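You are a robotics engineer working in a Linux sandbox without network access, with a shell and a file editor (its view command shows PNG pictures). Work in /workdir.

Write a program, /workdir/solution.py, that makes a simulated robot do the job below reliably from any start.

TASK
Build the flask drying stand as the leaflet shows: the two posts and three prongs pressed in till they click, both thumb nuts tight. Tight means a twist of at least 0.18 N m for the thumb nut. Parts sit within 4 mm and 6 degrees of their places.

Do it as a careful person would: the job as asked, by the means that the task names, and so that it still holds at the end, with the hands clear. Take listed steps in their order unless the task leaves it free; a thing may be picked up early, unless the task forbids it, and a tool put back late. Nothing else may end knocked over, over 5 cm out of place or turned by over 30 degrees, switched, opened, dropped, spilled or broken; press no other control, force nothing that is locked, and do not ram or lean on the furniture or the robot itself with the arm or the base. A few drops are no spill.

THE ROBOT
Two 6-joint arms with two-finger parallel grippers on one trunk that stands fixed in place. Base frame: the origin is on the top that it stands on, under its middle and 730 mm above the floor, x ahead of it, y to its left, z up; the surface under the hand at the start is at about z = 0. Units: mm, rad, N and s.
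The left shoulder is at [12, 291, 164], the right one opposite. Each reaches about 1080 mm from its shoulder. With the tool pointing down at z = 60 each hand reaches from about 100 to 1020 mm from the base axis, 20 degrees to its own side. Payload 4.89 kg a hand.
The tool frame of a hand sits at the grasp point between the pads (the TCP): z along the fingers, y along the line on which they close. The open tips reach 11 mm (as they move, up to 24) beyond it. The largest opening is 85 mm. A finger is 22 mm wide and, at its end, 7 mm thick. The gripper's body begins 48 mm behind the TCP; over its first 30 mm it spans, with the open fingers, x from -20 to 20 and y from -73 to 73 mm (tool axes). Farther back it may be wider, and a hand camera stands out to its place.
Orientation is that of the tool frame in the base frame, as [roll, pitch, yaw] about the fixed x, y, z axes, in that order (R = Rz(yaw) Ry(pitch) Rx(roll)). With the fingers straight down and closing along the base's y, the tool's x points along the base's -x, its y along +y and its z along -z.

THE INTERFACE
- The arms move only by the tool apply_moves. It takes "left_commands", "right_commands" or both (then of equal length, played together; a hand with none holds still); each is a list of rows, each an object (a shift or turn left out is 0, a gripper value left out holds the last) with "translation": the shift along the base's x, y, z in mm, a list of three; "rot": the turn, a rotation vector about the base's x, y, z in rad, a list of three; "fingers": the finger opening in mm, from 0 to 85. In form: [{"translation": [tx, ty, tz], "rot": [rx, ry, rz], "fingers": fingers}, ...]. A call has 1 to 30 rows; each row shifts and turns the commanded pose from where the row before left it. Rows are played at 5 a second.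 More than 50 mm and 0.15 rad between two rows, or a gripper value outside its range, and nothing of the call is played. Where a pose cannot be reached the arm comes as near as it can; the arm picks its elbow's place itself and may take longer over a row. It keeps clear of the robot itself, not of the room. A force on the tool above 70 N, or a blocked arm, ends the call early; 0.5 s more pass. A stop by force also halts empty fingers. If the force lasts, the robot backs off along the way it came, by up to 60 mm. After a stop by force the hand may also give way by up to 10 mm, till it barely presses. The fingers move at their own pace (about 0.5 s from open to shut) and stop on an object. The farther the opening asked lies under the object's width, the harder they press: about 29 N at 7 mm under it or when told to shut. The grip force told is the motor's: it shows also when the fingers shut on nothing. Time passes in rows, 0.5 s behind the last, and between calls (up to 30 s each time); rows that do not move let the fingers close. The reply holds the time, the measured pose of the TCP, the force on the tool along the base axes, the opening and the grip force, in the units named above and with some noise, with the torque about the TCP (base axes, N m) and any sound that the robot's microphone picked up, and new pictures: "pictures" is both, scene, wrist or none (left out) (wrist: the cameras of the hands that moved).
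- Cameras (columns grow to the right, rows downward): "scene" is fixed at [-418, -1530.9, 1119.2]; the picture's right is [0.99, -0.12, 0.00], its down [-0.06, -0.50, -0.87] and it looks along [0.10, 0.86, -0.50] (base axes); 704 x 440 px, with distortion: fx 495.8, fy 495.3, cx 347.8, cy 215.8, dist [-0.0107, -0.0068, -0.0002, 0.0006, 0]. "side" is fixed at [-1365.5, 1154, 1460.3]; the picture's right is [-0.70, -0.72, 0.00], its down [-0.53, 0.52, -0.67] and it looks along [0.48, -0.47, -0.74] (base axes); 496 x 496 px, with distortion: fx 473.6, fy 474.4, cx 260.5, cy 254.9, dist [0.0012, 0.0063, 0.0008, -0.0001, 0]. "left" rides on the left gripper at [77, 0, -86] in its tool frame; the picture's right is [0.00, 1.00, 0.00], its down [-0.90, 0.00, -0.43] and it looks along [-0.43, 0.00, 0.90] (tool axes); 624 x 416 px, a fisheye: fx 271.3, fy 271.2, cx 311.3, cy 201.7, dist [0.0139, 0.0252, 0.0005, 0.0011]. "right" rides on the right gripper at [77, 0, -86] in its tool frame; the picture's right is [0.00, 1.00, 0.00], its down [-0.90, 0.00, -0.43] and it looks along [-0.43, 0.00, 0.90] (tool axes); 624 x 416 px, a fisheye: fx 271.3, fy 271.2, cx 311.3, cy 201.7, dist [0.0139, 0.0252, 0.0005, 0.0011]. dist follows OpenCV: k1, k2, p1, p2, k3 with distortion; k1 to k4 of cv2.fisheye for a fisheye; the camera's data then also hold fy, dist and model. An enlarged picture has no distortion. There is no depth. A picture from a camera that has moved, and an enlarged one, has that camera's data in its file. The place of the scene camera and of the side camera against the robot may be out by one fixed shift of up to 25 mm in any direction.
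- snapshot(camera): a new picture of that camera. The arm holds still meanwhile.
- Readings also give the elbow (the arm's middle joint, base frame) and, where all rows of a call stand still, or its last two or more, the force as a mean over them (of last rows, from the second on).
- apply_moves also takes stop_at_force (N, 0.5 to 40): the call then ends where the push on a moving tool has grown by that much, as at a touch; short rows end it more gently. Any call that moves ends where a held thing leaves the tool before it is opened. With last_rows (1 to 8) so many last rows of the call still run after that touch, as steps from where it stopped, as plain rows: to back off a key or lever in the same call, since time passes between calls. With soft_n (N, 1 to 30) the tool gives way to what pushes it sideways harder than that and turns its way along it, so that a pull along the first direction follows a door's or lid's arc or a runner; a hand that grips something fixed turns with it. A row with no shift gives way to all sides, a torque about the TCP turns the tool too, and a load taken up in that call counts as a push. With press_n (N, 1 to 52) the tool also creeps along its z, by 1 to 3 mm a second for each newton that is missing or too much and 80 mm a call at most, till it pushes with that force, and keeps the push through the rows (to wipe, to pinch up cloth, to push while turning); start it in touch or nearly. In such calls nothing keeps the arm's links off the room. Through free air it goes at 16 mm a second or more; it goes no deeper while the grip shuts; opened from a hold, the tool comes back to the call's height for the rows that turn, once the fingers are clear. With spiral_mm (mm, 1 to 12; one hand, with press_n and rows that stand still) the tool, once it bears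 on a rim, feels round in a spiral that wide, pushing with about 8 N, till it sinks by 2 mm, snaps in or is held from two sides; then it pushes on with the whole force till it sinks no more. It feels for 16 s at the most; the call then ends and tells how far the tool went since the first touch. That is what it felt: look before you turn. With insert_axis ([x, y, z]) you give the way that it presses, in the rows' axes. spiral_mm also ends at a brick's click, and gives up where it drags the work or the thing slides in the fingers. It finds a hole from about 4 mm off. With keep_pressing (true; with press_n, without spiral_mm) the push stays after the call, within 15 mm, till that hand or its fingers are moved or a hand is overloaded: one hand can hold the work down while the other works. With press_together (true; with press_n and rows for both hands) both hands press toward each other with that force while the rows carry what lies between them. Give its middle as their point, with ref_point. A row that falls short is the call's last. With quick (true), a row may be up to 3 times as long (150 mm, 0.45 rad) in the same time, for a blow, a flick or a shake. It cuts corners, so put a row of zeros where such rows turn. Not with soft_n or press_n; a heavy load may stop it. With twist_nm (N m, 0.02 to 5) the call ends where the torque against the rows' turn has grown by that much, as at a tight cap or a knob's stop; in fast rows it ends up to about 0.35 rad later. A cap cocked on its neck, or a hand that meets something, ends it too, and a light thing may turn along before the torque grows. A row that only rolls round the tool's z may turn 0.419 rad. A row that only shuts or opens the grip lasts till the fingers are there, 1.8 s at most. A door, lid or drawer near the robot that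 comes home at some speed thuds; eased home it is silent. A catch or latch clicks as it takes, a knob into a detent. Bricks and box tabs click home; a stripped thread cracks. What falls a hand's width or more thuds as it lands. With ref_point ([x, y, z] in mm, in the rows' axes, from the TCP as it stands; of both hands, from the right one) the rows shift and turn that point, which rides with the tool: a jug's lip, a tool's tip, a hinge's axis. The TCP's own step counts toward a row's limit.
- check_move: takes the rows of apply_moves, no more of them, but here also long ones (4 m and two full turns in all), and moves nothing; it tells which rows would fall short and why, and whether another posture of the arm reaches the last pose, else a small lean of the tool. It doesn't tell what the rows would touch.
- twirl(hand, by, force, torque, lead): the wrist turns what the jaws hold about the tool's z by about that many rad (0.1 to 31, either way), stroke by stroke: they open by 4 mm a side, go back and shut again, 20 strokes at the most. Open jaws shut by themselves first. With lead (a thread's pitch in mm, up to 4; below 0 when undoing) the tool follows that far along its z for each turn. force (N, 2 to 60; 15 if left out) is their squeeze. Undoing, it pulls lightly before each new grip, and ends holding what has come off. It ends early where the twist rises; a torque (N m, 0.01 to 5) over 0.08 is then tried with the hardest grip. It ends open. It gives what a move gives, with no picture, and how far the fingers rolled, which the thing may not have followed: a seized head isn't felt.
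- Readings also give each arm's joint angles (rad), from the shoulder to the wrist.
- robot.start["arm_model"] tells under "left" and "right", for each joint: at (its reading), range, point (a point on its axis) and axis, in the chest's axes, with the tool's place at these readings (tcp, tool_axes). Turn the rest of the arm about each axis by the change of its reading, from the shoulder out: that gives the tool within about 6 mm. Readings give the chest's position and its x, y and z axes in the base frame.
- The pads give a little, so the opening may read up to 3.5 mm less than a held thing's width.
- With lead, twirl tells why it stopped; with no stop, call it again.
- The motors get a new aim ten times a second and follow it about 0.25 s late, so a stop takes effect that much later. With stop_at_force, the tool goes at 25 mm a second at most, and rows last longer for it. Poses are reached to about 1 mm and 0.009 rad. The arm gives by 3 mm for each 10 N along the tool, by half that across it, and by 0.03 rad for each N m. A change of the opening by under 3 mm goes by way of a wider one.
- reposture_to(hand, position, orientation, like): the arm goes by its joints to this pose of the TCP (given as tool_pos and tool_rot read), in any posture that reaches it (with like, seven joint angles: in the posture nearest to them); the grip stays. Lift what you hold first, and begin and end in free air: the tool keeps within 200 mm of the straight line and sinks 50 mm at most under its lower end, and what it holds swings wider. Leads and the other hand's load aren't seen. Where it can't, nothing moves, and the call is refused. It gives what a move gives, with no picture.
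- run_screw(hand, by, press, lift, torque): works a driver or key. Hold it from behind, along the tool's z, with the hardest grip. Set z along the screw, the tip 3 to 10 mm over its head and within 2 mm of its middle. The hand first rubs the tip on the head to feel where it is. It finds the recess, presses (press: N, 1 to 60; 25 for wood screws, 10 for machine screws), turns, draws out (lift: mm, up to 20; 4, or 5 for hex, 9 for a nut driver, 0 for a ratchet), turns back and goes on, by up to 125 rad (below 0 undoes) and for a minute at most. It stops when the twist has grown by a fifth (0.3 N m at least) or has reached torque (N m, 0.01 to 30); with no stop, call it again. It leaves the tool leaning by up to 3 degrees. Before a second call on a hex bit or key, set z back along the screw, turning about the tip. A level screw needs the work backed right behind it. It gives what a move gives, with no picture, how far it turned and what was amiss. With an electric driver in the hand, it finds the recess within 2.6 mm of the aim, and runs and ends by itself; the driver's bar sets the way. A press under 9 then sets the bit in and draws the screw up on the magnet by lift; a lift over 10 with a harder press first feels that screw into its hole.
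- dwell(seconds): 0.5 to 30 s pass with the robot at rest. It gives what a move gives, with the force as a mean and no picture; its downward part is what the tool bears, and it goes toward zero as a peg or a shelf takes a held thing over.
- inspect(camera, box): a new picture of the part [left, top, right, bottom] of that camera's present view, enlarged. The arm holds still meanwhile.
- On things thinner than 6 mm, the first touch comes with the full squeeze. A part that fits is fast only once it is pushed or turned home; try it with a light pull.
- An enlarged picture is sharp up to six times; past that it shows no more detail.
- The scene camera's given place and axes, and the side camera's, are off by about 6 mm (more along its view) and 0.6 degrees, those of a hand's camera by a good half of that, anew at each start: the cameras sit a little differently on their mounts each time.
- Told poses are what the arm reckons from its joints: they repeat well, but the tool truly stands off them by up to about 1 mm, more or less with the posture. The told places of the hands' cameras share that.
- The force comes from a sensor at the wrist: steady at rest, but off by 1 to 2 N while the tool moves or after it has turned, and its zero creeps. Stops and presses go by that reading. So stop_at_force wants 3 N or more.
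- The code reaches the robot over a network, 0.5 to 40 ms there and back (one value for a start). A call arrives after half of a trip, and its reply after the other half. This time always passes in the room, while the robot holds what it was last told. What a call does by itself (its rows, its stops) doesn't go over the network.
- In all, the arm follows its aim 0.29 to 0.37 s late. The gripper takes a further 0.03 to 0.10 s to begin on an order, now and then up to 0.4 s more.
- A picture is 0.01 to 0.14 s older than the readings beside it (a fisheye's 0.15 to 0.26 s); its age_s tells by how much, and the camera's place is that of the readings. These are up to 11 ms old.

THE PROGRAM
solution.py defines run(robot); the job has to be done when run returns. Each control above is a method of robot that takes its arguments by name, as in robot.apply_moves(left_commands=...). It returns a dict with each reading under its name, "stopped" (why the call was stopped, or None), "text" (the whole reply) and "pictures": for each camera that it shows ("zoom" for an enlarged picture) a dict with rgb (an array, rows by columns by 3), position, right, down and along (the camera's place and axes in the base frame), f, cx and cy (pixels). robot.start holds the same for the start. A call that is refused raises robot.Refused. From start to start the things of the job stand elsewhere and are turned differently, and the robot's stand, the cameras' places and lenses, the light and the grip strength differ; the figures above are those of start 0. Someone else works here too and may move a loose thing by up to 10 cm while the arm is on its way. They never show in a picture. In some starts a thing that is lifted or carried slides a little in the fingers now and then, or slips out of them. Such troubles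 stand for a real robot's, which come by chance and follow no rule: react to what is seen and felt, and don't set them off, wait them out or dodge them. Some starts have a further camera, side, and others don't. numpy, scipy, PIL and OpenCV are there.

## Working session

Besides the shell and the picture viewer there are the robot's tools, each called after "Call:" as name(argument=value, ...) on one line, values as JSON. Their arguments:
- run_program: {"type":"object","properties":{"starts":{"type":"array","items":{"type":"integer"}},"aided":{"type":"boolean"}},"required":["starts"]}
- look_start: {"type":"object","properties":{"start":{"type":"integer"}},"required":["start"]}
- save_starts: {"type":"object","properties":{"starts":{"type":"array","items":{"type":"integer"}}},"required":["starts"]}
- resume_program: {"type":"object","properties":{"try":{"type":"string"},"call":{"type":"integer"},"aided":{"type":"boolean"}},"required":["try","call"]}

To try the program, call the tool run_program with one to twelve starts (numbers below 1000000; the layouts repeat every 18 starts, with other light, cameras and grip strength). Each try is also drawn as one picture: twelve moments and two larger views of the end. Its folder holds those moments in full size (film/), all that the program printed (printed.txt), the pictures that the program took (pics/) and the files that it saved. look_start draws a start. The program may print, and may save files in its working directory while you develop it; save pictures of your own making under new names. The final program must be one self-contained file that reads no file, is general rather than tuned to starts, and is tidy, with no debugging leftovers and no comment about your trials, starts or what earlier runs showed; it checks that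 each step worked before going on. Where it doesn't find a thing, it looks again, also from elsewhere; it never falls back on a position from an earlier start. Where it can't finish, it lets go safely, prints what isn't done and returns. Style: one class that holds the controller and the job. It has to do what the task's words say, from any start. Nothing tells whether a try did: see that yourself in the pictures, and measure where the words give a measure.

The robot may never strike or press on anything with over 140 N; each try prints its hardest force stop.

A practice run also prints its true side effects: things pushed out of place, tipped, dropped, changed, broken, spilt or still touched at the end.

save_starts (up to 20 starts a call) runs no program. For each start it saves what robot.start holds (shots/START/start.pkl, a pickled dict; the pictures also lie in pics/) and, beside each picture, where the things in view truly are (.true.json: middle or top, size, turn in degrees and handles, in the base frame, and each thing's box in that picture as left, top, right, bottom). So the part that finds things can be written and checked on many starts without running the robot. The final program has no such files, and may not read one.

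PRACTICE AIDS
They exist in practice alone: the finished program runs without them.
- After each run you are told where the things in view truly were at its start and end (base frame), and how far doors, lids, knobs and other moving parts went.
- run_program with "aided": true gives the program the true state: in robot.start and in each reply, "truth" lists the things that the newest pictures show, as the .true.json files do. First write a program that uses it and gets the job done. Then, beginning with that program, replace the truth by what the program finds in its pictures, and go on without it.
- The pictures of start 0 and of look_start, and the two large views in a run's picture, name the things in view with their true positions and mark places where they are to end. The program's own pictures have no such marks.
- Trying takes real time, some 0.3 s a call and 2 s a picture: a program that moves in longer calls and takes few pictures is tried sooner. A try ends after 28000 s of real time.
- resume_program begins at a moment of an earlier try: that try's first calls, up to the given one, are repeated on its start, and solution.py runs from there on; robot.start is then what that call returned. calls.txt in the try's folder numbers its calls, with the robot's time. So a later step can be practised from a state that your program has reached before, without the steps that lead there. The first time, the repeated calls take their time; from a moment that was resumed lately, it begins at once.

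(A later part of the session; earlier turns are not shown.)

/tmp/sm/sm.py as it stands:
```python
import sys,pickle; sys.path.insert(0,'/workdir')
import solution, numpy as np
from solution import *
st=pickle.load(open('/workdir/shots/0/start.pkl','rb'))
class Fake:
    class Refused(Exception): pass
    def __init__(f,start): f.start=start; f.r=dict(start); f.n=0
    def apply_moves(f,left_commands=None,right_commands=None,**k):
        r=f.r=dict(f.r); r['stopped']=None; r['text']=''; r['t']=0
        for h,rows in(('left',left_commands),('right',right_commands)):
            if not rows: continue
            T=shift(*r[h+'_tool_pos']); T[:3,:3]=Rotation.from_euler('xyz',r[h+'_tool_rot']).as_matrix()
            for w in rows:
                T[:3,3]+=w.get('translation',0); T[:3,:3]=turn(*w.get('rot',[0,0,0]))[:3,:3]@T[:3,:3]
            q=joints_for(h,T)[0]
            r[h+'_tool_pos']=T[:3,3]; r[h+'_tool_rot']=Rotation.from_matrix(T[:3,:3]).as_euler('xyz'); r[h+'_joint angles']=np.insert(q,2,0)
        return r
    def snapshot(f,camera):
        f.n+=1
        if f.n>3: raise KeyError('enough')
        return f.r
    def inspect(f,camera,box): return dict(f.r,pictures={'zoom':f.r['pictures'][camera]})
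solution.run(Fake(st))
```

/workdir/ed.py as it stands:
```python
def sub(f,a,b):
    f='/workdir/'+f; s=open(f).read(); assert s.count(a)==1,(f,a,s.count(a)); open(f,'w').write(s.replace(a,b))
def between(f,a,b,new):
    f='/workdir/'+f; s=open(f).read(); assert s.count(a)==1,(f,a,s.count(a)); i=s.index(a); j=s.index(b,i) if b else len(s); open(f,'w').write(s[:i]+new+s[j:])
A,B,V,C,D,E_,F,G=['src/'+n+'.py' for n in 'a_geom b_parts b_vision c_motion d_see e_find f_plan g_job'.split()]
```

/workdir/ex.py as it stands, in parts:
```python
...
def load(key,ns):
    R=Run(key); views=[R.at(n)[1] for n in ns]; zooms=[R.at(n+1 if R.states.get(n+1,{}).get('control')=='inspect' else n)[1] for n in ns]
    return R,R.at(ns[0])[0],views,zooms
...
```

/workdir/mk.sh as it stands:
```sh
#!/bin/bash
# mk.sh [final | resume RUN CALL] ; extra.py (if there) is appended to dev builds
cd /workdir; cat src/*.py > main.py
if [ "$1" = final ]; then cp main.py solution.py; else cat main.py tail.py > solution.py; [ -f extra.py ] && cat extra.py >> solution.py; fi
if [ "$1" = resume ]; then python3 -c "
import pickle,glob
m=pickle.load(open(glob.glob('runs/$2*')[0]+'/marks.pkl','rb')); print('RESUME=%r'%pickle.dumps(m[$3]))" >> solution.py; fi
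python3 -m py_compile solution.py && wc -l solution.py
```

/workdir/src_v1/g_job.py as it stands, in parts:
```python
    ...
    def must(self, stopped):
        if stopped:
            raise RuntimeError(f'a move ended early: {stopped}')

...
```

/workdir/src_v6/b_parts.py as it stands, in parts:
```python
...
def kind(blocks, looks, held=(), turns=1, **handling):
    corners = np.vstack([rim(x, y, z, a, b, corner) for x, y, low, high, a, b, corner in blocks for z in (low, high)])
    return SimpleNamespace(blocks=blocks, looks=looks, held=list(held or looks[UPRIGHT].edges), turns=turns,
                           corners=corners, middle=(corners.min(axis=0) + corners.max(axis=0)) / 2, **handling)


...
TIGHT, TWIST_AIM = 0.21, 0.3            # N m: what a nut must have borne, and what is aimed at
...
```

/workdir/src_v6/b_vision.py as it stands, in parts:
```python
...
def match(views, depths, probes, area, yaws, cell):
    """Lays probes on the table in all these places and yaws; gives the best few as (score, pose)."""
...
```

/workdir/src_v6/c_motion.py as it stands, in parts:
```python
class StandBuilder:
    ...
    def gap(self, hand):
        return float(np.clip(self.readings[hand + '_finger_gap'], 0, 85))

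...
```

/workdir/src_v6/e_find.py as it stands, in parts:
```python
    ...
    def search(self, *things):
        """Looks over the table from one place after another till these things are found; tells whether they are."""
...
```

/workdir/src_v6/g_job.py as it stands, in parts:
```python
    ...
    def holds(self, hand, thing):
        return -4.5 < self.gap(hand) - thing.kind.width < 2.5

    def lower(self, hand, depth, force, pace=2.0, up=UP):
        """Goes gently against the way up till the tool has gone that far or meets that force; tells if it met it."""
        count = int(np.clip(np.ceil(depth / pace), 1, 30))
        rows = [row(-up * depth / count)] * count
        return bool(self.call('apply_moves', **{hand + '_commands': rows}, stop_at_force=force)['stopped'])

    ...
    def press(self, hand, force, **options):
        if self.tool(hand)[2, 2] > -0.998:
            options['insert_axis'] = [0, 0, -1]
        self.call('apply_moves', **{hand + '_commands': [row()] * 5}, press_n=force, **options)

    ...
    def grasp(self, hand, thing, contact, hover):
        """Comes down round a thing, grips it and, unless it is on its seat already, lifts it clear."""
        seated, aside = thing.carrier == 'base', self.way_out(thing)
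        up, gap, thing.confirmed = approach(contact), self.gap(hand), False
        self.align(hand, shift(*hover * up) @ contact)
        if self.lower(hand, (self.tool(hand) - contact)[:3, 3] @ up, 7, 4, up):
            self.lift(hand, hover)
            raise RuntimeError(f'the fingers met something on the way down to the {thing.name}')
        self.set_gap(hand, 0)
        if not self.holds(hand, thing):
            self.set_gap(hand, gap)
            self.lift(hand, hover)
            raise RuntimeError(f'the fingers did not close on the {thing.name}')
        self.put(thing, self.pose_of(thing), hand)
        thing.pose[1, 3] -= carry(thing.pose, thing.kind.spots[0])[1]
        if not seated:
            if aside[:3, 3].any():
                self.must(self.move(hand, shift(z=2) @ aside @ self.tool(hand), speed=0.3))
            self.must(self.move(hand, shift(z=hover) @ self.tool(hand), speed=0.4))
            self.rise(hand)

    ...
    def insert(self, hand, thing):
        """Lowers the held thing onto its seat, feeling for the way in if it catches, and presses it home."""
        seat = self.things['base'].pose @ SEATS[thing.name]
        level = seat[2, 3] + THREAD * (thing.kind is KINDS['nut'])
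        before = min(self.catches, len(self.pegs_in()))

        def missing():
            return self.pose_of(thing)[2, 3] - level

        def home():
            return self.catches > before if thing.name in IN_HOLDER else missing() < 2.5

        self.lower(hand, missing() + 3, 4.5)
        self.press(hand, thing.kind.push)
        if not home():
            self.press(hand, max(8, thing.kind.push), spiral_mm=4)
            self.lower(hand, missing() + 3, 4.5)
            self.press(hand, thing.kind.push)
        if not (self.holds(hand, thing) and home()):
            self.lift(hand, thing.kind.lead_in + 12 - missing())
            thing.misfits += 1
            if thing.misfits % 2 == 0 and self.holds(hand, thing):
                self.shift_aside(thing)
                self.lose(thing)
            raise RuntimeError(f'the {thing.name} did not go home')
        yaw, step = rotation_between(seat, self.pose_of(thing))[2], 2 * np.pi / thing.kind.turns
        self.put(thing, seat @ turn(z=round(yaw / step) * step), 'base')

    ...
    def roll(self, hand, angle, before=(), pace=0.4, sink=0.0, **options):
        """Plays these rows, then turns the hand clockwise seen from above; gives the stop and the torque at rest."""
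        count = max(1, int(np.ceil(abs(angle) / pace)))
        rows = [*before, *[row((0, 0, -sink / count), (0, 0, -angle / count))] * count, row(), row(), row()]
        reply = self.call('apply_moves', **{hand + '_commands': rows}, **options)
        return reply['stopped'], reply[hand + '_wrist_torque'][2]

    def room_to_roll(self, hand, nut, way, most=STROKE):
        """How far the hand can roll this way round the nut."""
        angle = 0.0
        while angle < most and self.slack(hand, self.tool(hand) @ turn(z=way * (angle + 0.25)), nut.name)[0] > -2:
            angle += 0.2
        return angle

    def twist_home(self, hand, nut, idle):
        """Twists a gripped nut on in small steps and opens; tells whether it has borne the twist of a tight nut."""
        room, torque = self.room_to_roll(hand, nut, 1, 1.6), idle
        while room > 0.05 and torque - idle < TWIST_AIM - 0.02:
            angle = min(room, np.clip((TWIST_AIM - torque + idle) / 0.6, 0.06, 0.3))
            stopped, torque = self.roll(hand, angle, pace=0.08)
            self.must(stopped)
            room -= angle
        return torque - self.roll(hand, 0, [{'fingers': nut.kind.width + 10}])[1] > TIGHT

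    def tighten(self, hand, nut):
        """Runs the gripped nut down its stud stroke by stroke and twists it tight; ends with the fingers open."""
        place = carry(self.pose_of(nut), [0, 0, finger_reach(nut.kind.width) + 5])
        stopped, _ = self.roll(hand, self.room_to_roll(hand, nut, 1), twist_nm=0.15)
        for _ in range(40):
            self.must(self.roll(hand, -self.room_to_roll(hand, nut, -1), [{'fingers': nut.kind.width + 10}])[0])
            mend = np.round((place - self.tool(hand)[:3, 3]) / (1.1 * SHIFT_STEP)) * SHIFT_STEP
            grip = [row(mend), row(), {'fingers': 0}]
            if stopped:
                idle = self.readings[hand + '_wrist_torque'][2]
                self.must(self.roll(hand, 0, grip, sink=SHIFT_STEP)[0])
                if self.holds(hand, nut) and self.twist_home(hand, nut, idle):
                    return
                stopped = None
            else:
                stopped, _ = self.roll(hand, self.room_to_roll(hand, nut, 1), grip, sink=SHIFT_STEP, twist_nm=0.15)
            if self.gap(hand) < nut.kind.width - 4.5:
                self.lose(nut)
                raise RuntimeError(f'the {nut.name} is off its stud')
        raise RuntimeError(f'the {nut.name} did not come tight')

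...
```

```bash
cd /workdir; a=$(grep -n "> tighten" runs/024_start98/log.txt | tail -1 | cut -d: -f1); sed -n "$((a-8)),$((a+140))p" runs/024_start98/log.txt | sed 's/STOP stopped in row//; s/(.* hand)//' | cut -c1-125
```

```text
  < track False at [265.4  65.4  26.3] yaw 36.4 tilt 0.2 
  #291 t483 mv3 l  [318.4, 159.3, 199.7] F [-0.1, -0.2, -0.3] Tz -0.01 g 27.2  
  #292 t484 mv3 l  [318.4, 159.4, 199.7] F [-0.3, -0.2, -0.3] Tz -0.02 g 27.2  
  #293 t486 mv3 l  [318.4, 159.3, 199.6] F [-0.1, -0.6, -0.5] Tz -0.01 g 27.2  
  #294 t487 mv3 l  [318.4, 159.4, 199.5] F [0.2, -0.3, -0.4] Tz -0.01 g 27.2  
 > insert nut 2 left
  #295 t488 mv4 l {'stop_at_force': 4.5} [318.9, 160.2, 194.4] F [0.5, 0.7, -0.8] Tz 0.0 g 27.2  4 : the force on the tool ch
  #296 t490 mv5 l {'press_n': 5} [318.8, 160.6, 191.7] F [1.6, 8.2, 5.3] Tz 0.0 g 27.2  
 > tighten nut 2 left
  #297 t494 mv10 l {'twist_nm': 0.15} [318.7, 160.6, 191.2] F [-1.9, 7.1, 3.1] Tz 0.1 g 27.2  
  #298 t497 mv11 l  [318.3, 159.4, 189.9] F [0.1, -0.1, -0.3] Tz -0.01 g 38.4  
  #299 t503 mv13 l {'twist_nm': 0.15} [319.0, 161.1, 188.7] F [-5.9, 7.0, 4.8] Tz 0.09 g 26.8  
  #300 t506 mv11 l  [319.1, 160.7, 188.5] F [0.0, 0.0, -0.1] Tz 0.0 g 38.4  
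  #301 t511 mv13 l {'twist_nm': 0.15} [318.8, 160.9, 188.0] F [-3.5, 6.6, 3.4] Tz 0.14 g 26.8  
  #302 t514 mv11 l  [319.2, 160.6, 187.2] F [-0.1, -0.4, -0.4] Tz -0.01 g 38.4  
  #303 t519 mv13 l {'twist_nm': 0.15} [318.9, 160.8, 188.0] F [-3.2, 6.7, 1.3] Tz 0.14 g 26.8  
  #304 t522 mv11 l  [319.4, 160.5, 187.7] F [0.2, 0.1, 0.0] Tz 0.0 g 38.4  
  #305 t528 mv13 l {'twist_nm': 0.15} [318.9, 160.9, 188.2] F [-6.6, 7.0, 2.1] Tz 0.14 g 27.2  
  #306 t532 mv11 l  [319.9, 160.6, 188.2] F [-0.4, -0.3, -0.2] Tz 0.0 g 38.4  
  #307 t538 mv13 l {'twist_nm': 0.15} [318.6, 161.1, 188.4] F [-2.9, 7.1, 1.4] Tz 0.15 g 27.2  
  #308 t541 mv11 l  [318.1, 160.2, 188.5] F [0.2, 0.2, 0.3] Tz 0.01 g 38.4  
  #309 t546 mv13 l {'twist_nm': 0.15} [318.8, 161.1, 187.7] F [-6.3, 6.8, 1.6] Tz 0.12 g 27.2  
  #310 t549 mv11 l  [319.3, 159.8, 187.7] F [-0.1, 0.2, 0.2] Tz 0.0 g 38.4  
  #311 t555 mv13 l {'twist_nm': 0.15} [318.9, 160.9, 188.3] F [-6.0, 2.1, 1.4] Tz 0.14 g 27.2  
  #312 t558 mv11 l  [319.1, 161.4, 188.1] F [0.0, -0.3, -0.3] Tz -0.01 g 38.4  
  #313 t563 mv13 l {'twist_nm': 0.15} [318.7, 161.0, 188.8] F [-5.9, 6.7, 2.2] Tz 0.14 g 27.2  
  #314 t567 mv11 l  [319.2, 160.1, 188.5] F [0.2, 0.5, -0.2] Tz -0.01 g 38.4  
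  #315 t571 mv13 l {'twist_nm': 0.15} [318.8, 161.6, 188.0] F [-2.6, 3.1, 1.2] Tz 0.09 g 27.2  12 : the torque grew by the am
  #316 t574 mv11 l  [319.1, 161.7, 187.8] F [0.0, -0.4, -0.1] Tz 0.01 g 38.4  
  #317 t576 mv7 l  [318.7, 160.7, 188.9] F [-0.8, 0.4, 2.8] Tz 0.01 g 27.2  
  #318 t578 mv7 l  [318.6, 160.7, 188.8] F [-1.4, 0.3, 3.1] Tz 0.04 g 27.2  
  #319 t580 mv7 l  [318.6, 160.8, 188.7] F [-1.5, 0.6, 3.2] Tz 0.06 g 27.2  
  #320 t582 mv7 l  [318.5, 160.8, 188.7] F [-1.9, 1.3, 3.0] Tz 0.07 g 27.2  
  #321 t584 mv7 l  [318.4, 160.8, 188.6] F [-1.6, 2.6, 3.6] Tz 0.09 g 27.2  
  #322 t586 mv7 l  [318.3, 160.8, 188.6] F [-1.7, 5.8, 3.6] Tz 0.11 g 27.2  
  #323 t589 mv7 l  [318.4, 160.8, 188.6] F [-2.8, 6.6, 4.0] Tz 0.11 g 27.2  
  #324 t591 mv5 l  [318.3, 161.0, 188.6] F [-1.8, 1.7, 0.4] Tz 0.09 g 38.4  
  < twist_home False
  #325 t594 mv11 l  [319.1, 160.5, 187.4] F [-0.1, -0.6, -0.2] Tz -0.03 g 38.4  
  #326 t599 mv13 l {'twist_nm': 0.15} [318.4, 160.8, 188.6] F [-2.9, 6.1, 1.4] Tz 0.13 g 27.2  
  #327 t602 mv11 l  [318.4, 160.3, 188.4] F [0.3, 0.1, -0.1] Tz -0.01 g 38.4  
  #328 t607 mv13 l {'twist_nm': 0.15} [318.9, 161.1, 187.9] F [-6.2, 6.0, 1.3] Tz 0.14 g 27.2  
  #329 t610 mv11 l  [319.7, 160.5, 187.7] F [0.2, -0.1, 0.3] Tz 0.0 g 38.4  
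  #330 t615 mv13 l {'twist_nm': 0.15} [319.3, 160.6, 188.6] F [-1.6, 2.9, 0.2] Tz 0.13 g 27.2  
  #331 t618 mv11 l  [319.7, 160.2, 188.4] F [-0.2, 0.5, -0.3] Tz 0.0 g 38.4  
  #332 t621 mv13 l {'twist_nm': 0.15} [319.4, 160.5, 188.2] F [0.4, 2.3, 0.6] Tz 0.0 g 27.2  9 : the torque grew by the amoun
  #333 t624 mv10 l  [319.3, 160.5, 187.8] F [0.9, -0.5, -0.1] Tz -0.02 g 38.4  
  #334 t626 mv7 l  [319.5, 160.8, 189.3] F [0.5, 3.7, 2.7] Tz -0.03 g 28.0  
  #335 t628 mv7 l  [319.3, 161.1, 189.2] F [0.6, 3.8, 2.2] Tz 0.08 g 28.0  
  #336 t630 mv7 l  [319.4, 161.1, 188.8] F [3.8, 2.7, 1.5] Tz 0.13 g 26.8  
  #337 t632 mv7 l  [319.4, 160.7, 188.6] F [2.7, 2.2, 2.1] Tz 0.22 g 27.2  
  #338 t634 mv5 l  [319.3, 160.7, 188.5] F [2.4, 1.9, 2.0] Tz 0.25 g 27.6  
  #339 t635 mv4 l  [319.3, 160.5, 188.4] F [4.1, 0.6, -0.1] Tz 0.22 g 27.6  
  #340 t637 mv5 l  [319.4, 160.4, 188.3] F [0.0, -0.1, 0.4] Tz 0.19 g 28.0  
  #341 t639 mv5 l  [319.3, 160.5, 188.3] F [0.5, 0.8, 0.1] Tz 0.08 g 27.6  
  #342 t641 mv7 l  [319.1, 160.3, 188.3] F [-0.1, 0.8, 0.1] Tz 0.21 g 27.6  
  #343 t642 mv5 l  [319.1, 160.4, 188.2] F [-0.8, 0.6, 0.6] Tz 0.13 g 28.0  
  #344 t644 mv5 l  [319.1, 160.5, 188.2] F [0.0, 0.6, 0.4] Tz 0.15 g 27.6  
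  #345 t646 mv5 l  [319.2, 160.5, 188.1] F [-0.1, 1.2, 0.0] Tz 0.05 g 38.0  
  < twist_home False
  #346 t648 mv9 l  [318.9, 160.5, 188.1] F [0.7, -0.5, -0.1] Tz -0.01 g 38.0  
  #347 t650 mv13 l {'twist_nm': 0.15} [319.4, 160.7, 189.2] F [0.7, 0.6, 0.0] Tz -0.13 g 28.0  5 : the torque grew by the amo
  #348 t652 mv5 l  [319.4, 160.8, 189.1] F [0.1, -0.1, -0.2] Tz 0.0 g 38.0  
  #349 t654 mv7 l  [319.4, 160.7, 189.2] F [-0.3, 0.0, 3.0] Tz 0.05 g 27.6  
  #350 t656 mv7 l  [319.5, 160.7, 188.5] F [-0.6, 0.2, 2.9] Tz 0.02 g 27.2  
  #351 t658 mv7 l  [319.5, 160.9, 188.3] F [-0.1, 0.4, 0.4] Tz 0.15 g 28.0  
  #352 t660 mv7 l  [319.5, 160.8, 188.3] F [-2.1, -0.1, 1.3] Tz -0.03 g 27.2  
  #353 t662 mv7 l  [319.5, 161.1, 188.2] F [-0.5, 0.0, 0.1] Tz 0.16 g 28.0  
  #354 t664 mv6 l  [319.7, 161.2, 188.2] F [-1.3, 0.4, 0.8] Tz 0.06 g 27.2  
  #355 t666 mv7 l  [319.7, 161.1, 188.2] F [-0.5, 0.6, 0.7] Tz 0.27 g 28.0  
  #356 t668 mv4 l  [319.8, 161.1, 188.1] F [-0.9, 0.8, 0.7] Tz 0.2 g 28.0  
  #357 t669 mv4 l  [319.5, 160.9, 188.2] F [-0.6, 0.6, 0.2] Tz 0.16 g 27.6  
  #358 t671 mv5 l  [319.7, 160.9, 188.0] F [-0.3, 0.7, 0.0] Tz 0.07 g 38.0  
  < twist_home False
  #359 t674 mv9 l  [319.4, 161.0, 187.9] F [-0.1, -0.3, 0.1] Tz -0.01 g 38.0  
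  #360 t675 mv13 l {'twist_nm': 0.15} [319.3, 160.9, 188.9] F [0.1, -0.3, -0.3] Tz -0.13 g 27.6  5 : the torque grew by the a
  #361 t677 mv5 l  [319.3, 160.9, 188.9] F [0.2, 0.4, -0.4] Tz -0.02 g 38.0  
  #362 t680 mv7 l  [319.3, 160.9, 189.0] F [0.3, 0.8, 2.8] Tz 0.07 g 27.6  
  #363 t682 mv7 l  [319.4, 161.1, 188.4] F [0.7, 0.9, 1.4] Tz -0.05 g 27.6  
  #364 t684 mv7 l  [319.4, 161.2, 188.3] F [0.3, 0.5, -0.2] Tz 0.25 g 28.0  
  #365 t685 mv4 l  [319.5, 161.2, 188.3] F [0.1, 0.4, -0.1] Tz 0.2 g 28.0  
  #366 t687 mv5 l  [319.5, 161.2, 188.3] F [-0.7, 0.6, 1.1] Tz 0.04 g 27.6  
  #367 t689 mv7 l  [319.5, 160.9, 188.3] F [-0.8, 1.2, 0.5] Tz 0.23 g 28.0  
  #368 t691 mv5 l  [319.6, 160.9, 188.2] F [-0.6, 1.2, 1.2] Tz 0.1 g 28.0  
  #369 t693 mv7 l  [319.6, 160.9, 188.2] F [-1.2, 0.9, 1.0] Tz 0.27 g 27.2  
  #370 t695 mv5 l  [319.5, 160.9, 188.2] F [-0.5, 1.2, 0.2] Tz 0.07 g 38.4  
  < twist_home False
  #371 t697 mv8 l  [319.3, 160.8, 187.7] F [0.3, 0.2, -0.3] Tz 0.01 g 38.4  
  #372 t698 mv13 l {'twist_nm': 0.15} [319.4, 160.9, 188.8] F [-0.6, -0.3, 0.3] Tz -0.17 g 28.0  5 : the torque grew by the a
  #373 t701 mv5 l  [319.2, 161.0, 188.6] F [0.4, -0.1, 0.0] Tz 0.0 g 38.4  
  #374 t703 mv7 l  [319.2, 161.0, 188.7] F [-0.4, 0.2, 3.1] Tz 0.1 g 27.2  
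  #375 t705 mv7 l  [319.2, 161.0, 188.0] F [-0.2, 0.1, 0.2] Tz 0.07 g 28.0  
  #376 t707 mv7 l  [319.4, 160.7, 188.1] F [-0.4, 0.3, 0.1] Tz 0.26 g 27.6  
  #377 t709 mv4 l  [319.4, 160.6, 188.0] F [-1.1, 0.0, 0.3] Tz 0.12 g 27.6  
  #378 t711 mv7 l  [319.4, 160.5, 188.0] F [-1.2, 0.9, 0.6] Tz -0.02 g 27.2  
  #379 t713 mv7 l  [319.6, 161.1, 188.0] F [-0.6, 0.6, 0.9] Tz 0.16 g 28.0  
  #380 t715 mv6 l  [319.7, 161.2, 188.0] F [-0.5, 1.1, 0.3] Tz 0.05 g 27.2  
  #381 t717 mv7 l  [319.6, 161.0, 187.9] F [-0.2, 0.9, 0.3] Tz 0.24 g 28.0  
  #382 t719 mv5 l  [319.6, 161.0, 187.9] F [-1.1, 1.4, 0.0] Tz 0.05 g 38.0  
  < twist_home False
  #383 t721 mv9 l  [319.3, 161.1, 187.5] F [0.0, 0.3, 0.4] Tz -0.01 g 38.0  
  #384 t723 mv13 l {'twist_nm': 0.15} [319.7, 160.4, 188.8] F [1.0, 0.7, -0.2] Tz -0.17 g 27.2  5 : the torque grew by the am
  #385 t724 mv5 l  [319.7, 160.4, 188.8] F [-0.4, 0.1, -0.5] Tz 0.0 g 38.4  HEARD snap
  #386 t727 mv7 l  [319.6, 160.4, 188.9] F [-1.1, -0.1, 2.7] Tz 0.01 g 27.2  
  #387 t729 mv7 l  [319.8, 160.3, 187.9] F [-0.8, -0.6, 0.3] Tz 0.11 g 28.0  
  #388 t731 mv7 l  [319.7, 160.1, 188.0] F [-0.7, -2.9, 0.3] Tz 0.19 g 27.6  
  #389 t733 mv6 l  [319.4, 160.4, 187.9] F [-0.9, -0.2, -0.2] Tz 0.22 g 28.0  
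  #390 t734 mv5 l  [319.4, 160.4, 187.9] F [-1.4, 0.2, 0.4] Tz 0.06 g 27.6  
  #391 t736 mv7 l  [319.4, 160.6, 187.9] F [-0.4, 0.4, 0.1] Tz 0.24 g 28.0  
  #392 t738 mv5 l  [319.4, 160.7, 187.9] F [-0.5, 0.9, -0.2] Tz 0.21 g 28.0  
  #393 t740 mv5 l  [319.4, 160.8, 187.9] F [-1.7, 1.0, 0.9] Tz 0.08 g 27.6  
  #394 t742 mv7 l  [319.4, 161.0, 187.9] F [-0.3, 1.9, 0.1] Tz 0.19 g 28.0  
  #395 t744 mv5 l  [319.4, 161.0, 187.9] F [-1.1, 1.2, 0.6] Tz 0.07 g 38.0  
  < twist_home False
  #396 t746 mv8 l  [319.4, 160.7, 187.6] F [-0.2, 0.3, 0.1] Tz 0.01 g 38.0  
  #397 t748 mv13 l {'twist_nm': 0.15} [319.3, 160.9, 188.7] F [0.4, -0.2, -0.3] Tz -0.15 g 28.0  5 : the torque grew by the a
  #398 t750 mv5 l  [319.3, 160.9, 188.7] F [0.2, -0.4, -0.1] Tz 0.0 g 38.0  
  #399 t752 mv7 l  [319.3, 160.9, 188.8] F [-0.8, 0.4, 2.6] Tz 0.0 g 27.6  
  #400 t754 mv7 l  [319.5, 160.6, 188.1] F [-0.9, -0.1, 2.5] Tz 0.02 g 27.2  
  #401 t756 mv7 l  [319.4, 160.6, 188.1] F [-0.7, -0.1, -0.1] Tz 0.21 g 28.0  
  #402 t758 mv5 l  [319.3, 160.6, 188.0] F [-0.5, 0.5, -0.3] Tz 0.13 g 27.6  
  #403 t760 mv7 l  [319.3, 160.8, 188.1] F [-0.3, 1.1, 0.2] Tz 0.26 g 27.6  
  #404 t761 mv4 l  [319.3, 160.8, 188.1] F [-1.4, 0.5, 0.7] Tz 0.18 g 28.0  
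  #405 t763 mv6 l  [319.3, 160.9, 188.0] F [-0.2, 0.6, 0.1] Tz 0.16 g 27.6  
  #406 t765 mv6 l  [319.2, 160.7, 188.0] F [-0.8, 1.2, 0.3] Tz 0.26 g 27.6  
  #407 t766 mv4 l  [319.2, 160.8, 188.0] F [-0.8, 0.9, 0.1] Tz 0.24 g 27.6  
  #408 t768 mv5 l  [319.2, 160.8, 187.9] F [-0.6, 1.1, 0.1] Tz 0.24 g 28.0  
  #409 t770 mv5 l  [319.3, 160.8, 187.9] F [-1.2, 0.9, 0.9] Tz 0.19 g 27.6  
  #410 t772 mv5 l  [319.2, 160.8, 187.9] F [-0.9, 0.6, 0.1] Tz 0.07 g 38.0  
  < twist_home False
  #411 t774 mv9 l  [319.4, 161.1, 187.7] F [-0.2, 0.0, 0.0] Tz 0.01 g 38.0  
  #412 t776 mv13 l {'twist_nm': 0.15} [320.1, 160.1, 188.8] F [0.3, 0.4, 0.4] Tz -0.11 g 27.6  5 : the torque grew by the amo
  #413 t778 mv5 l  [320.0, 160.1, 188.6] F [-0.4, -0.1, -0.1] Tz -0.01 g 38.0  
  #414 t780 mv7 l  [319.1, 160.9, 189.0] F [2.2, 1.4, 2.2] Tz -0.08 g 27.2  
  #415 t782 mv7 l  [319.2, 160.7, 188.7] F [0.1, 3.4, 3.1] Tz 0.17 g 28.0  
  #416 t784 mv6 l  [319.0, 160.8, 188.1] F [2.8, 2.5, 1.9] Tz 0.06 g 27.6  
  #417 t786 mv7 l  [319.1, 160.9, 188.0] F [2.7, 1.1, -0.3] Tz 0.19 g 28.0  
  #418 t788 mv6 l  [319.1, 160.6, 188.0] F [-0.8, 0.1, 1.3] Tz 0.05 g 27.6  
  #419 t790 mv7 l  [319.0, 160.5, 188.0] F [-1.3, 0.3, 2.2] Tz 0.19 g 27.6  
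  #420 t792 mv6 l  [319.0, 160.6, 187.9] F [-1.0, 0.5, -0.2] Tz 0.18 g 28.0  
  #421 t794 mv6 l  [319.0, 160.6, 187.9] F [-0.8, 1.0, 0.1] Tz 0.19 g 27.2  
  #422 t796 mv6 l  [318.8, 160.5, 187.9] F [-0.5, 0.8, 0.0] Tz 0.28 g 27.6  
  #423 t797 mv5 l  [318.8, 160.5, 187.8] F [-1.0, 1.4, -0.1] Tz 0.06 g 38.0  
 #424 t799 mv2 l  [318.8, 160.5, 187.8] F [-0.6, 1.3, 0.0] Tz 0.06 g 46.0  
 #425 t800 mv2 l  [318.6, 160.5, 209.7] F [-0.9, 1.2, 0.1] Tz 0.05 g 46.0  
 > push_home nut 2
  #426 t800 mv1 l  [318.9, 160.5, 229.9] F [-0.7, 1.1, -0.3] Tz 0.05 g 46.0  
  #427 t802 mv2 l  [318.9, 160.5, 229.8] F [-0.9, 1.2, -0.6] Tz 0.05 g 0.0  
  #428 t803 mv3 l  [319.0, 160.3, 212.5] F [-1.0, 1.2, 0.4] Tz 0.06 g 0.0  
```

```bash
cd /workdir; python3 - <<'E'
import pickle,glob,numpy as np
for d in sorted(glob.glob('runs/02[34]_start*'))+sorted(glob.glob('runs/02[012]_start*')):
    try: st=pickle.load(open(d+'/states.pkl','rb'))
    except Exception: continue
    o=[]
    for h in('left','right'):
        f=[s['readings'][h+'_finger_force'] for s in st.values() if any(c==h and n.startswith('nut') for n,(p,c) in s['things'].items())]
        o.append('%.1f'%np.median(f) if f else '-')
    print(d[5:],*o,end=' | ')
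E
echo; a=$(grep -n "> tighten" runs/024_start98/log.txt | head -1 | cut -d: -f1); sed -n "$((a+22)),$((a+40))p" runs/024_start98/log.txt | sed 's/STOP stopped in row//; s/(.* hand)//' | cut -c1-125
```

```text
023_start78 31.0 - | 023_start79 34.0 - | 023_start80 36.6 - | 023_start81 20.9 20.8 | 023_start82 39.0 37.8 | 023_start83 41.5 - | 023_start84 - - | 023_start85 28.9 28.7 | 023_start86 23.8 - | 023_start87 37.0 - | 023_start88 43.5 - | 023_start89 - - | 024_start78 30.8 - | 024_start84 24.7 - | 024_start89 43.0 - | 024_start90 32.9 32.8 | 024_start91 37.8 - | 024_start92 - 22.5 | 024_start93 37.9 38.0 | 024_start94 28.7 28.6 | 024_start95 23.0 22.4 | 024_start96 35.7 - | 024_start97 41.5 - | 024_start98 23.9 - | 020_start54 40.2 40.4 | 020_start55 - - | 020_start56 - 33.8 | 020_start57 39.4 39.4 | 020_start58 - - | 020_start59 - 22.8 | 020_start60 39.8 - | 020_start61 41.6 - | 020_start62 22.8 - | 020_start63 39.7 - | 020_start64 31.3 31.0 | 020_start65 - - | 021_start66 - - | 021_start67 - - | 021_start68 - - | 021_start69 - - | 021_start70 - - | 021_start71 - - | 021_start72 - - | 021_start73 - - | 021_start74 - - | 021_start75 - - | 021_start76 - - | 021_start77 - - | 022_start66 - - | 022_start67 26.5 - | 022_start68 - - | 022_start69 43.5 - | 022_start70 - - | 022_start71 - - | 022_start72 - 22.7 | 022_start73 36.3 - | 022_start74 - - | 022_start75 20.8 - | 022_start76 21.9 - | 022_start77 - - | 
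  #242 t400 mv11 l  [157.5, 41.0, 187.4] F [0.4, 0.2, 0.2] Tz 0.0 g 38.4  
  #243 t404 mv13 l {'twist_nm': 0.15} [157.4, 42.0, 188.1] F [-4.8, 4.5, 4.3] Tz 0.05 g 27.2  
  #244 t408 mv11 l  [158.5, 41.2, 186.9] F [-0.2, -0.3, -0.2] Tz 0.0 g 38.4  
  #245 t412 mv13 l {'twist_nm': 0.15} [157.3, 41.9, 188.3] F [-3.7, 4.5, 1.4] Tz 0.06 g 27.2  
  #246 t415 mv11 l  [158.3, 40.9, 188.0] F [0.1, 0.0, 0.4] Tz 0.01 g 38.4  
  #247 t420 mv13 l {'twist_nm': 0.15} [157.2, 42.1, 187.7] F [-4.7, 4.3, 4.0] Tz 0.06 g 27.2  
  #248 t423 mv11 l  [158.8, 41.2, 186.7] F [0.3, -0.3, 0.1] Tz 0.0 g 38.4  
  #249 t428 mv13 l {'twist_nm': 0.15} [157.2, 41.9, 188.5] F [-4.4, 4.0, 1.6] Tz 0.05 g 27.2  
  #250 t431 mv11 l  [158.8, 40.9, 188.4] F [0.0, -0.1, -0.4] Tz -0.01 g 38.4  
  #251 t433 mv13 l {'twist_nm': 0.15} [158.3, 40.5, 188.4] F [1.3, 0.1, 0.3] Tz -0.16 g 27.2  6 : the torque grew by the amou
  #252 t436 mv11 l  [158.1, 40.5, 188.1] F [1.0, -1.8, -0.5] Tz -0.09 g 38.4  
  #253 t438 mv7 l  [158.2, 41.8, 188.3] F [1.1, -1.1, 2.4] Tz -0.1 g 26.8  HEARD snap
  #254 t440 mv7 l  [157.8, 41.9, 188.1] F [0.1, -1.6, 2.4] Tz 0.14 g 27.2  HEARD pop
  #255 t442 mv5 l  [157.9, 41.8, 188.2] F [1.0, -1.7, 2.7] Tz 0.21 g 27.2  HEARD snap
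  #256 t444 mv5 l  [157.7, 41.8, 187.2] F [1.3, -1.7, -0.4] Tz -0.07 g 38.4  HEARD pop
 #257 t445 mv2 l  [157.7, 41.8, 187.2] F [1.5, -1.4, -0.4] Tz -0.08 g 46.4  
 #258 t446 mv2 l  [157.8, 41.8, 209.7] F [1.3, -1.7, -0.7] Tz -0.09 g 46.4  
 > push_home nut 1
  #259 t447 mv1 l  [157.6, 42.1, 229.3] F [1.3, -1.7, -0.6] Tz -0.09 g 46.4  
```

```bash
cd /workdir; cat > tq2.py <<'E'
# tq2.py RUNS : torque series of each twist_home
import sys,glob,re
for r in sys.argv[1:]:
  for d in sorted(glob.glob('runs/%s_start*'%r)):
    L=open(d+'/log.txt').read().split('\n'); inside=False
    for l in L:
        if '> tighten' in l: inside=True; rows=[]
        elif inside and re.match(r' *#\d+ t',l) and len(l)-len(l.lstrip())>=2: rows.append((float(re.search(r'Tz (\S+)',l).group(1)),float(re.search(r' g (\S+)',l).group(1)),'twist_nm' in l))
        elif inside and len(l)-len(l.lstrip())<2:
            inside=False; segs=[]; i=0
            for i,(t,g,tw) in enumerate(rows):
                if g>35 and i+2<len(rows) and not rows[i+1][2] and rows[i+1][1]<30:
                    j=i+1
                    while j<len(rows) and rows[j][1]<35: j+=1
                    segs.append('[%d| %s |%s]'%(100*t,' '.join('%d'%round(100*x[0]) for x in rows[i+1:j]),'%d'%round(100*rows[j][0]) if j<len(rows) else ''))
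            print(d[-2:],' '.join(segs[-3:]))
E
python3 tq2.py 023 024
```

```text
78 [0| 1 3 6 6 7 10 10 |7] [-1| -1 3 5 22 26 28 |2]
79 [2| 3 21 12 33 |2]
79 [2| -1 27 18 35 |3]
80 [6| 7 20 33 47 |3]
80 [5| 10 29 43 |3]
81 [1| -1 3 3 7 8 10 12 |7] [-1| -3 3 13 27 |1]
81 [-3| -5 5 17 17 12 14 15 9 23 |0]
82 [-1| 1 2 3 4 6 8 8 |7] [0| -1 2 4 6 7 8 9 |5] [5| 2 12 21 24 30 37 |6]
82 [5| 6 34 |5]
83 [-6| -6 25 |-3]
83 [-9| -8 6 22 |-5]
85 [-3| -4 17 40 |0]
85 [-9| -8 -5 -2 1 3 4 7 |6] [-1| 1 4 4 7 5 9 11 |8] [0| -1 10 18 26 35 |-1]
86 [2| 2 26 16 7 15 17 13 23 |-2]
86 [0| 1 13 25 21 17 1 10 11 11 |-5] [-4| -2 15 -2 13 -1 14 -2 2 |-5] [0| 2 11 22 16 8 20 7 18 19 |-4]
87 [0| 3 19 32 |1]
87 [-2| -2 38 |-2]
88 [-11| -9 11 12 24 |-9]
88 [0| 1 3 7 9 7 9 15 |11] [1| -1 3 2 6 7 10 12 |11] [-2| -3 16 16 23 32 |3]
78 [1| 0 3 4 8 7 7 10 |8] [1| 2 4 5 5 7 9 9 |8] [1| -1 23 15 21 28 35 |4]
78 [-5| -5 8 18 23 |-4]
84 [0| 0 25 27 21 24 20 8 23 16 32 |-3]
84 [1| 8 23 16 28 35 |-1]
89 [0| 2 30 |-1]
89 [-5| -3 24 |-5]
90 [-4| 2 9 29 |0]
90 [5| 5 24 36 |4]
91 [1| -2 25 25 23 19 38 |1]
91 [0| 2 27 27 30 |0]
92 [4| 11 30 25 21 17 17 23 15 6 |-4] [-1| -10 14 14 27 |1]
92 [10| 13 21 41 |8]
93 [-1| -1 15 26 27 |1]
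93 [1| 1 31 |3]
94 [-4| -4 18 14 15 36 |3]
94 [-2| -3 35 |0]
95 [2| -2 17 16 6 20 15 1 14 |-14]
95 [0| 4 21 25 21 13 18 25 19 8 24 13 |-1] [1| 4 16 30 |1]
96 [-1| 1 21 25 23 33 |0]
96 [-3| -1 25 |-3]
97 [2| 2 26 31 |1]
97 [1| 0 16 20 27 34 |0]
98 [-9| -10 14 21 |-7]
98 [0| 1 11 19 22 6 24 21 8 19 |7] [0| 0 2 21 13 26 18 16 26 24 24 19 |7] [-1| -8 17 6 19 5 19 18 19 28 |6]
```

```bash
cd /workdir; python3 - <<'E'
from ed import *
between(G,"    def twist_home(","    def tighten(",'''    def twist_home(self, hand, nut, idle):
        """Twists a gripped nut on in small steps and opens; tells whether it has borne the twist of a tight nut.

        The sensor's zero drifts as the wrist rolls, so it is read with open fingers before (idle) and after.
        """
        room, angles, torques = self.room_to_roll(hand, nut, 1, 1.6), [0.0], [idle]
        while room - angles[-1] > 0.05 and torques[-1] - idle < TWIST_AIM - 0.02:
            angle = min(room - angles[-1], np.clip((TWIST_AIM - torques[-1] + idle) / 0.6, 0.06, 0.3))
            stopped, torque = self.roll(hand, angle, pace=0.08)
            self.must(stopped)
            angles.append(angles[-1] + angle)
            torques.append(torque)
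        _, after = self.roll(hand, 0, [{'fingers': nut.kind.width + 10}])
        return max(torques - np.interp(angles, [0, angles[-1]], [idle, after])) > TIGHT

''')
sub(G,'''        return -4.5 < self.gap(hand) - thing.kind.width < 2.5
''','''        return -4.5 < self.gap(hand) - thing.kind.width < 2.5

    def check_hold(self, hand, thing):
        if not self.holds(hand, thing):
            raise RuntimeError(f'the {thing.name} has left the fingers')
''')
sub(G,'''        if not self.holds(hand, thing):
            raise RuntimeError(f'the {thing.name} has left the fingers')
        pose, pads''','''        self.check_hold(hand, thing)
        pose, pads''')
between(G,"        self.lower(hand, missing() + 3, 4.5)\n        self.press(hand, thing.kind.push)\n        if not home():","        if not (self.holds(hand, thing) and home())",'''        def push_in():
            self.lower(hand, missing() + 3, 4.5)
            self.check_hold(hand, thing)
            self.press(hand, thing.kind.push)

        push_in()
        if not home():
            self.press(hand, max(8, thing.kind.push), spiral_mm=4)
            push_in()
''')
E
sed -n '/def insert/,/def let_go/p' src/g_job.py; python3 - <<'E'
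import numpy as np
print(max([0.1]-np.interp([0.0],[0,0.0],[0.1,-0.2])), np.interp([0.0],[0,0.0],[0.1,-0.2]))
E
```

```text
    def insert(self, hand, thing):
        """Lowers the held thing onto its seat, feeling for the way in if it catches, and presses it home."""
        seat = self.things['base'].pose @ SEATS[thing.name]
        level = seat[2, 3] + THREAD * (thing.kind is KINDS['nut'])
        before = min(self.catches, len(self.pegs_in()))

        def missing():
            return self.pose_of(thing)[2, 3] - level

        def home():
            return self.catches > before if thing.name in IN_HOLDER else missing() < 2.5

        def push_in():
            self.lower(hand, missing() + 3, 4.5)
            self.check_hold(hand, thing)
            self.press(hand, thing.kind.push)

        push_in()
        if not home():
            self.press(hand, max(8, thing.kind.push), spiral_mm=4)
            push_in()
        if not (self.holds(hand, thing) and home()):
            self.lift(hand, thing.kind.lead_in + 12 - missing())
            thing.misfits += 1
            if thing.misfits % 2 == 0 and self.holds(hand, thing):
                self.shift_aside(thing)
                self.lose(thing)
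            raise RuntimeError(f'the {thing.name} did not go home')
        yaw, step = rotation_between(seat, self.pose_of(thing))[2], 2 * np.pi / thing.kind.turns
        self.put(thing, seat @ turn(z=round(yaw / step) * step), 'base')

    def let_go(self, hand, thing):
0.30000000000000004 [-0.2]
```

```bash
cd /workdir; sed -e 's/WINDOW=(1.5,5.5); CHANCE=.*/WINDOW=(2.0,6.5); CHANCE=dict(grid=0.4,shelf=0.6,cup=0.7,post=0.6,nut=0.7,prong=0.5)/' extra_drop2.py > extra.py; tail -3 extra.py; ./mk.sh; cd /tmp/sm; python3 sm.py 2>&1 | tail -3
```

```text
        pr(' '.join(out))
WINDOW=(2.0,6.5); CHANCE=dict(grid=0.4,shelf=0.6,cup=0.7,post=0.6,nut=0.7,prong=0.5)
Traced=Dropper
2127 solution.py
              ^^^^^^^^^^^^^^^^^^^^^^^^
KeyError: 'enough'
```

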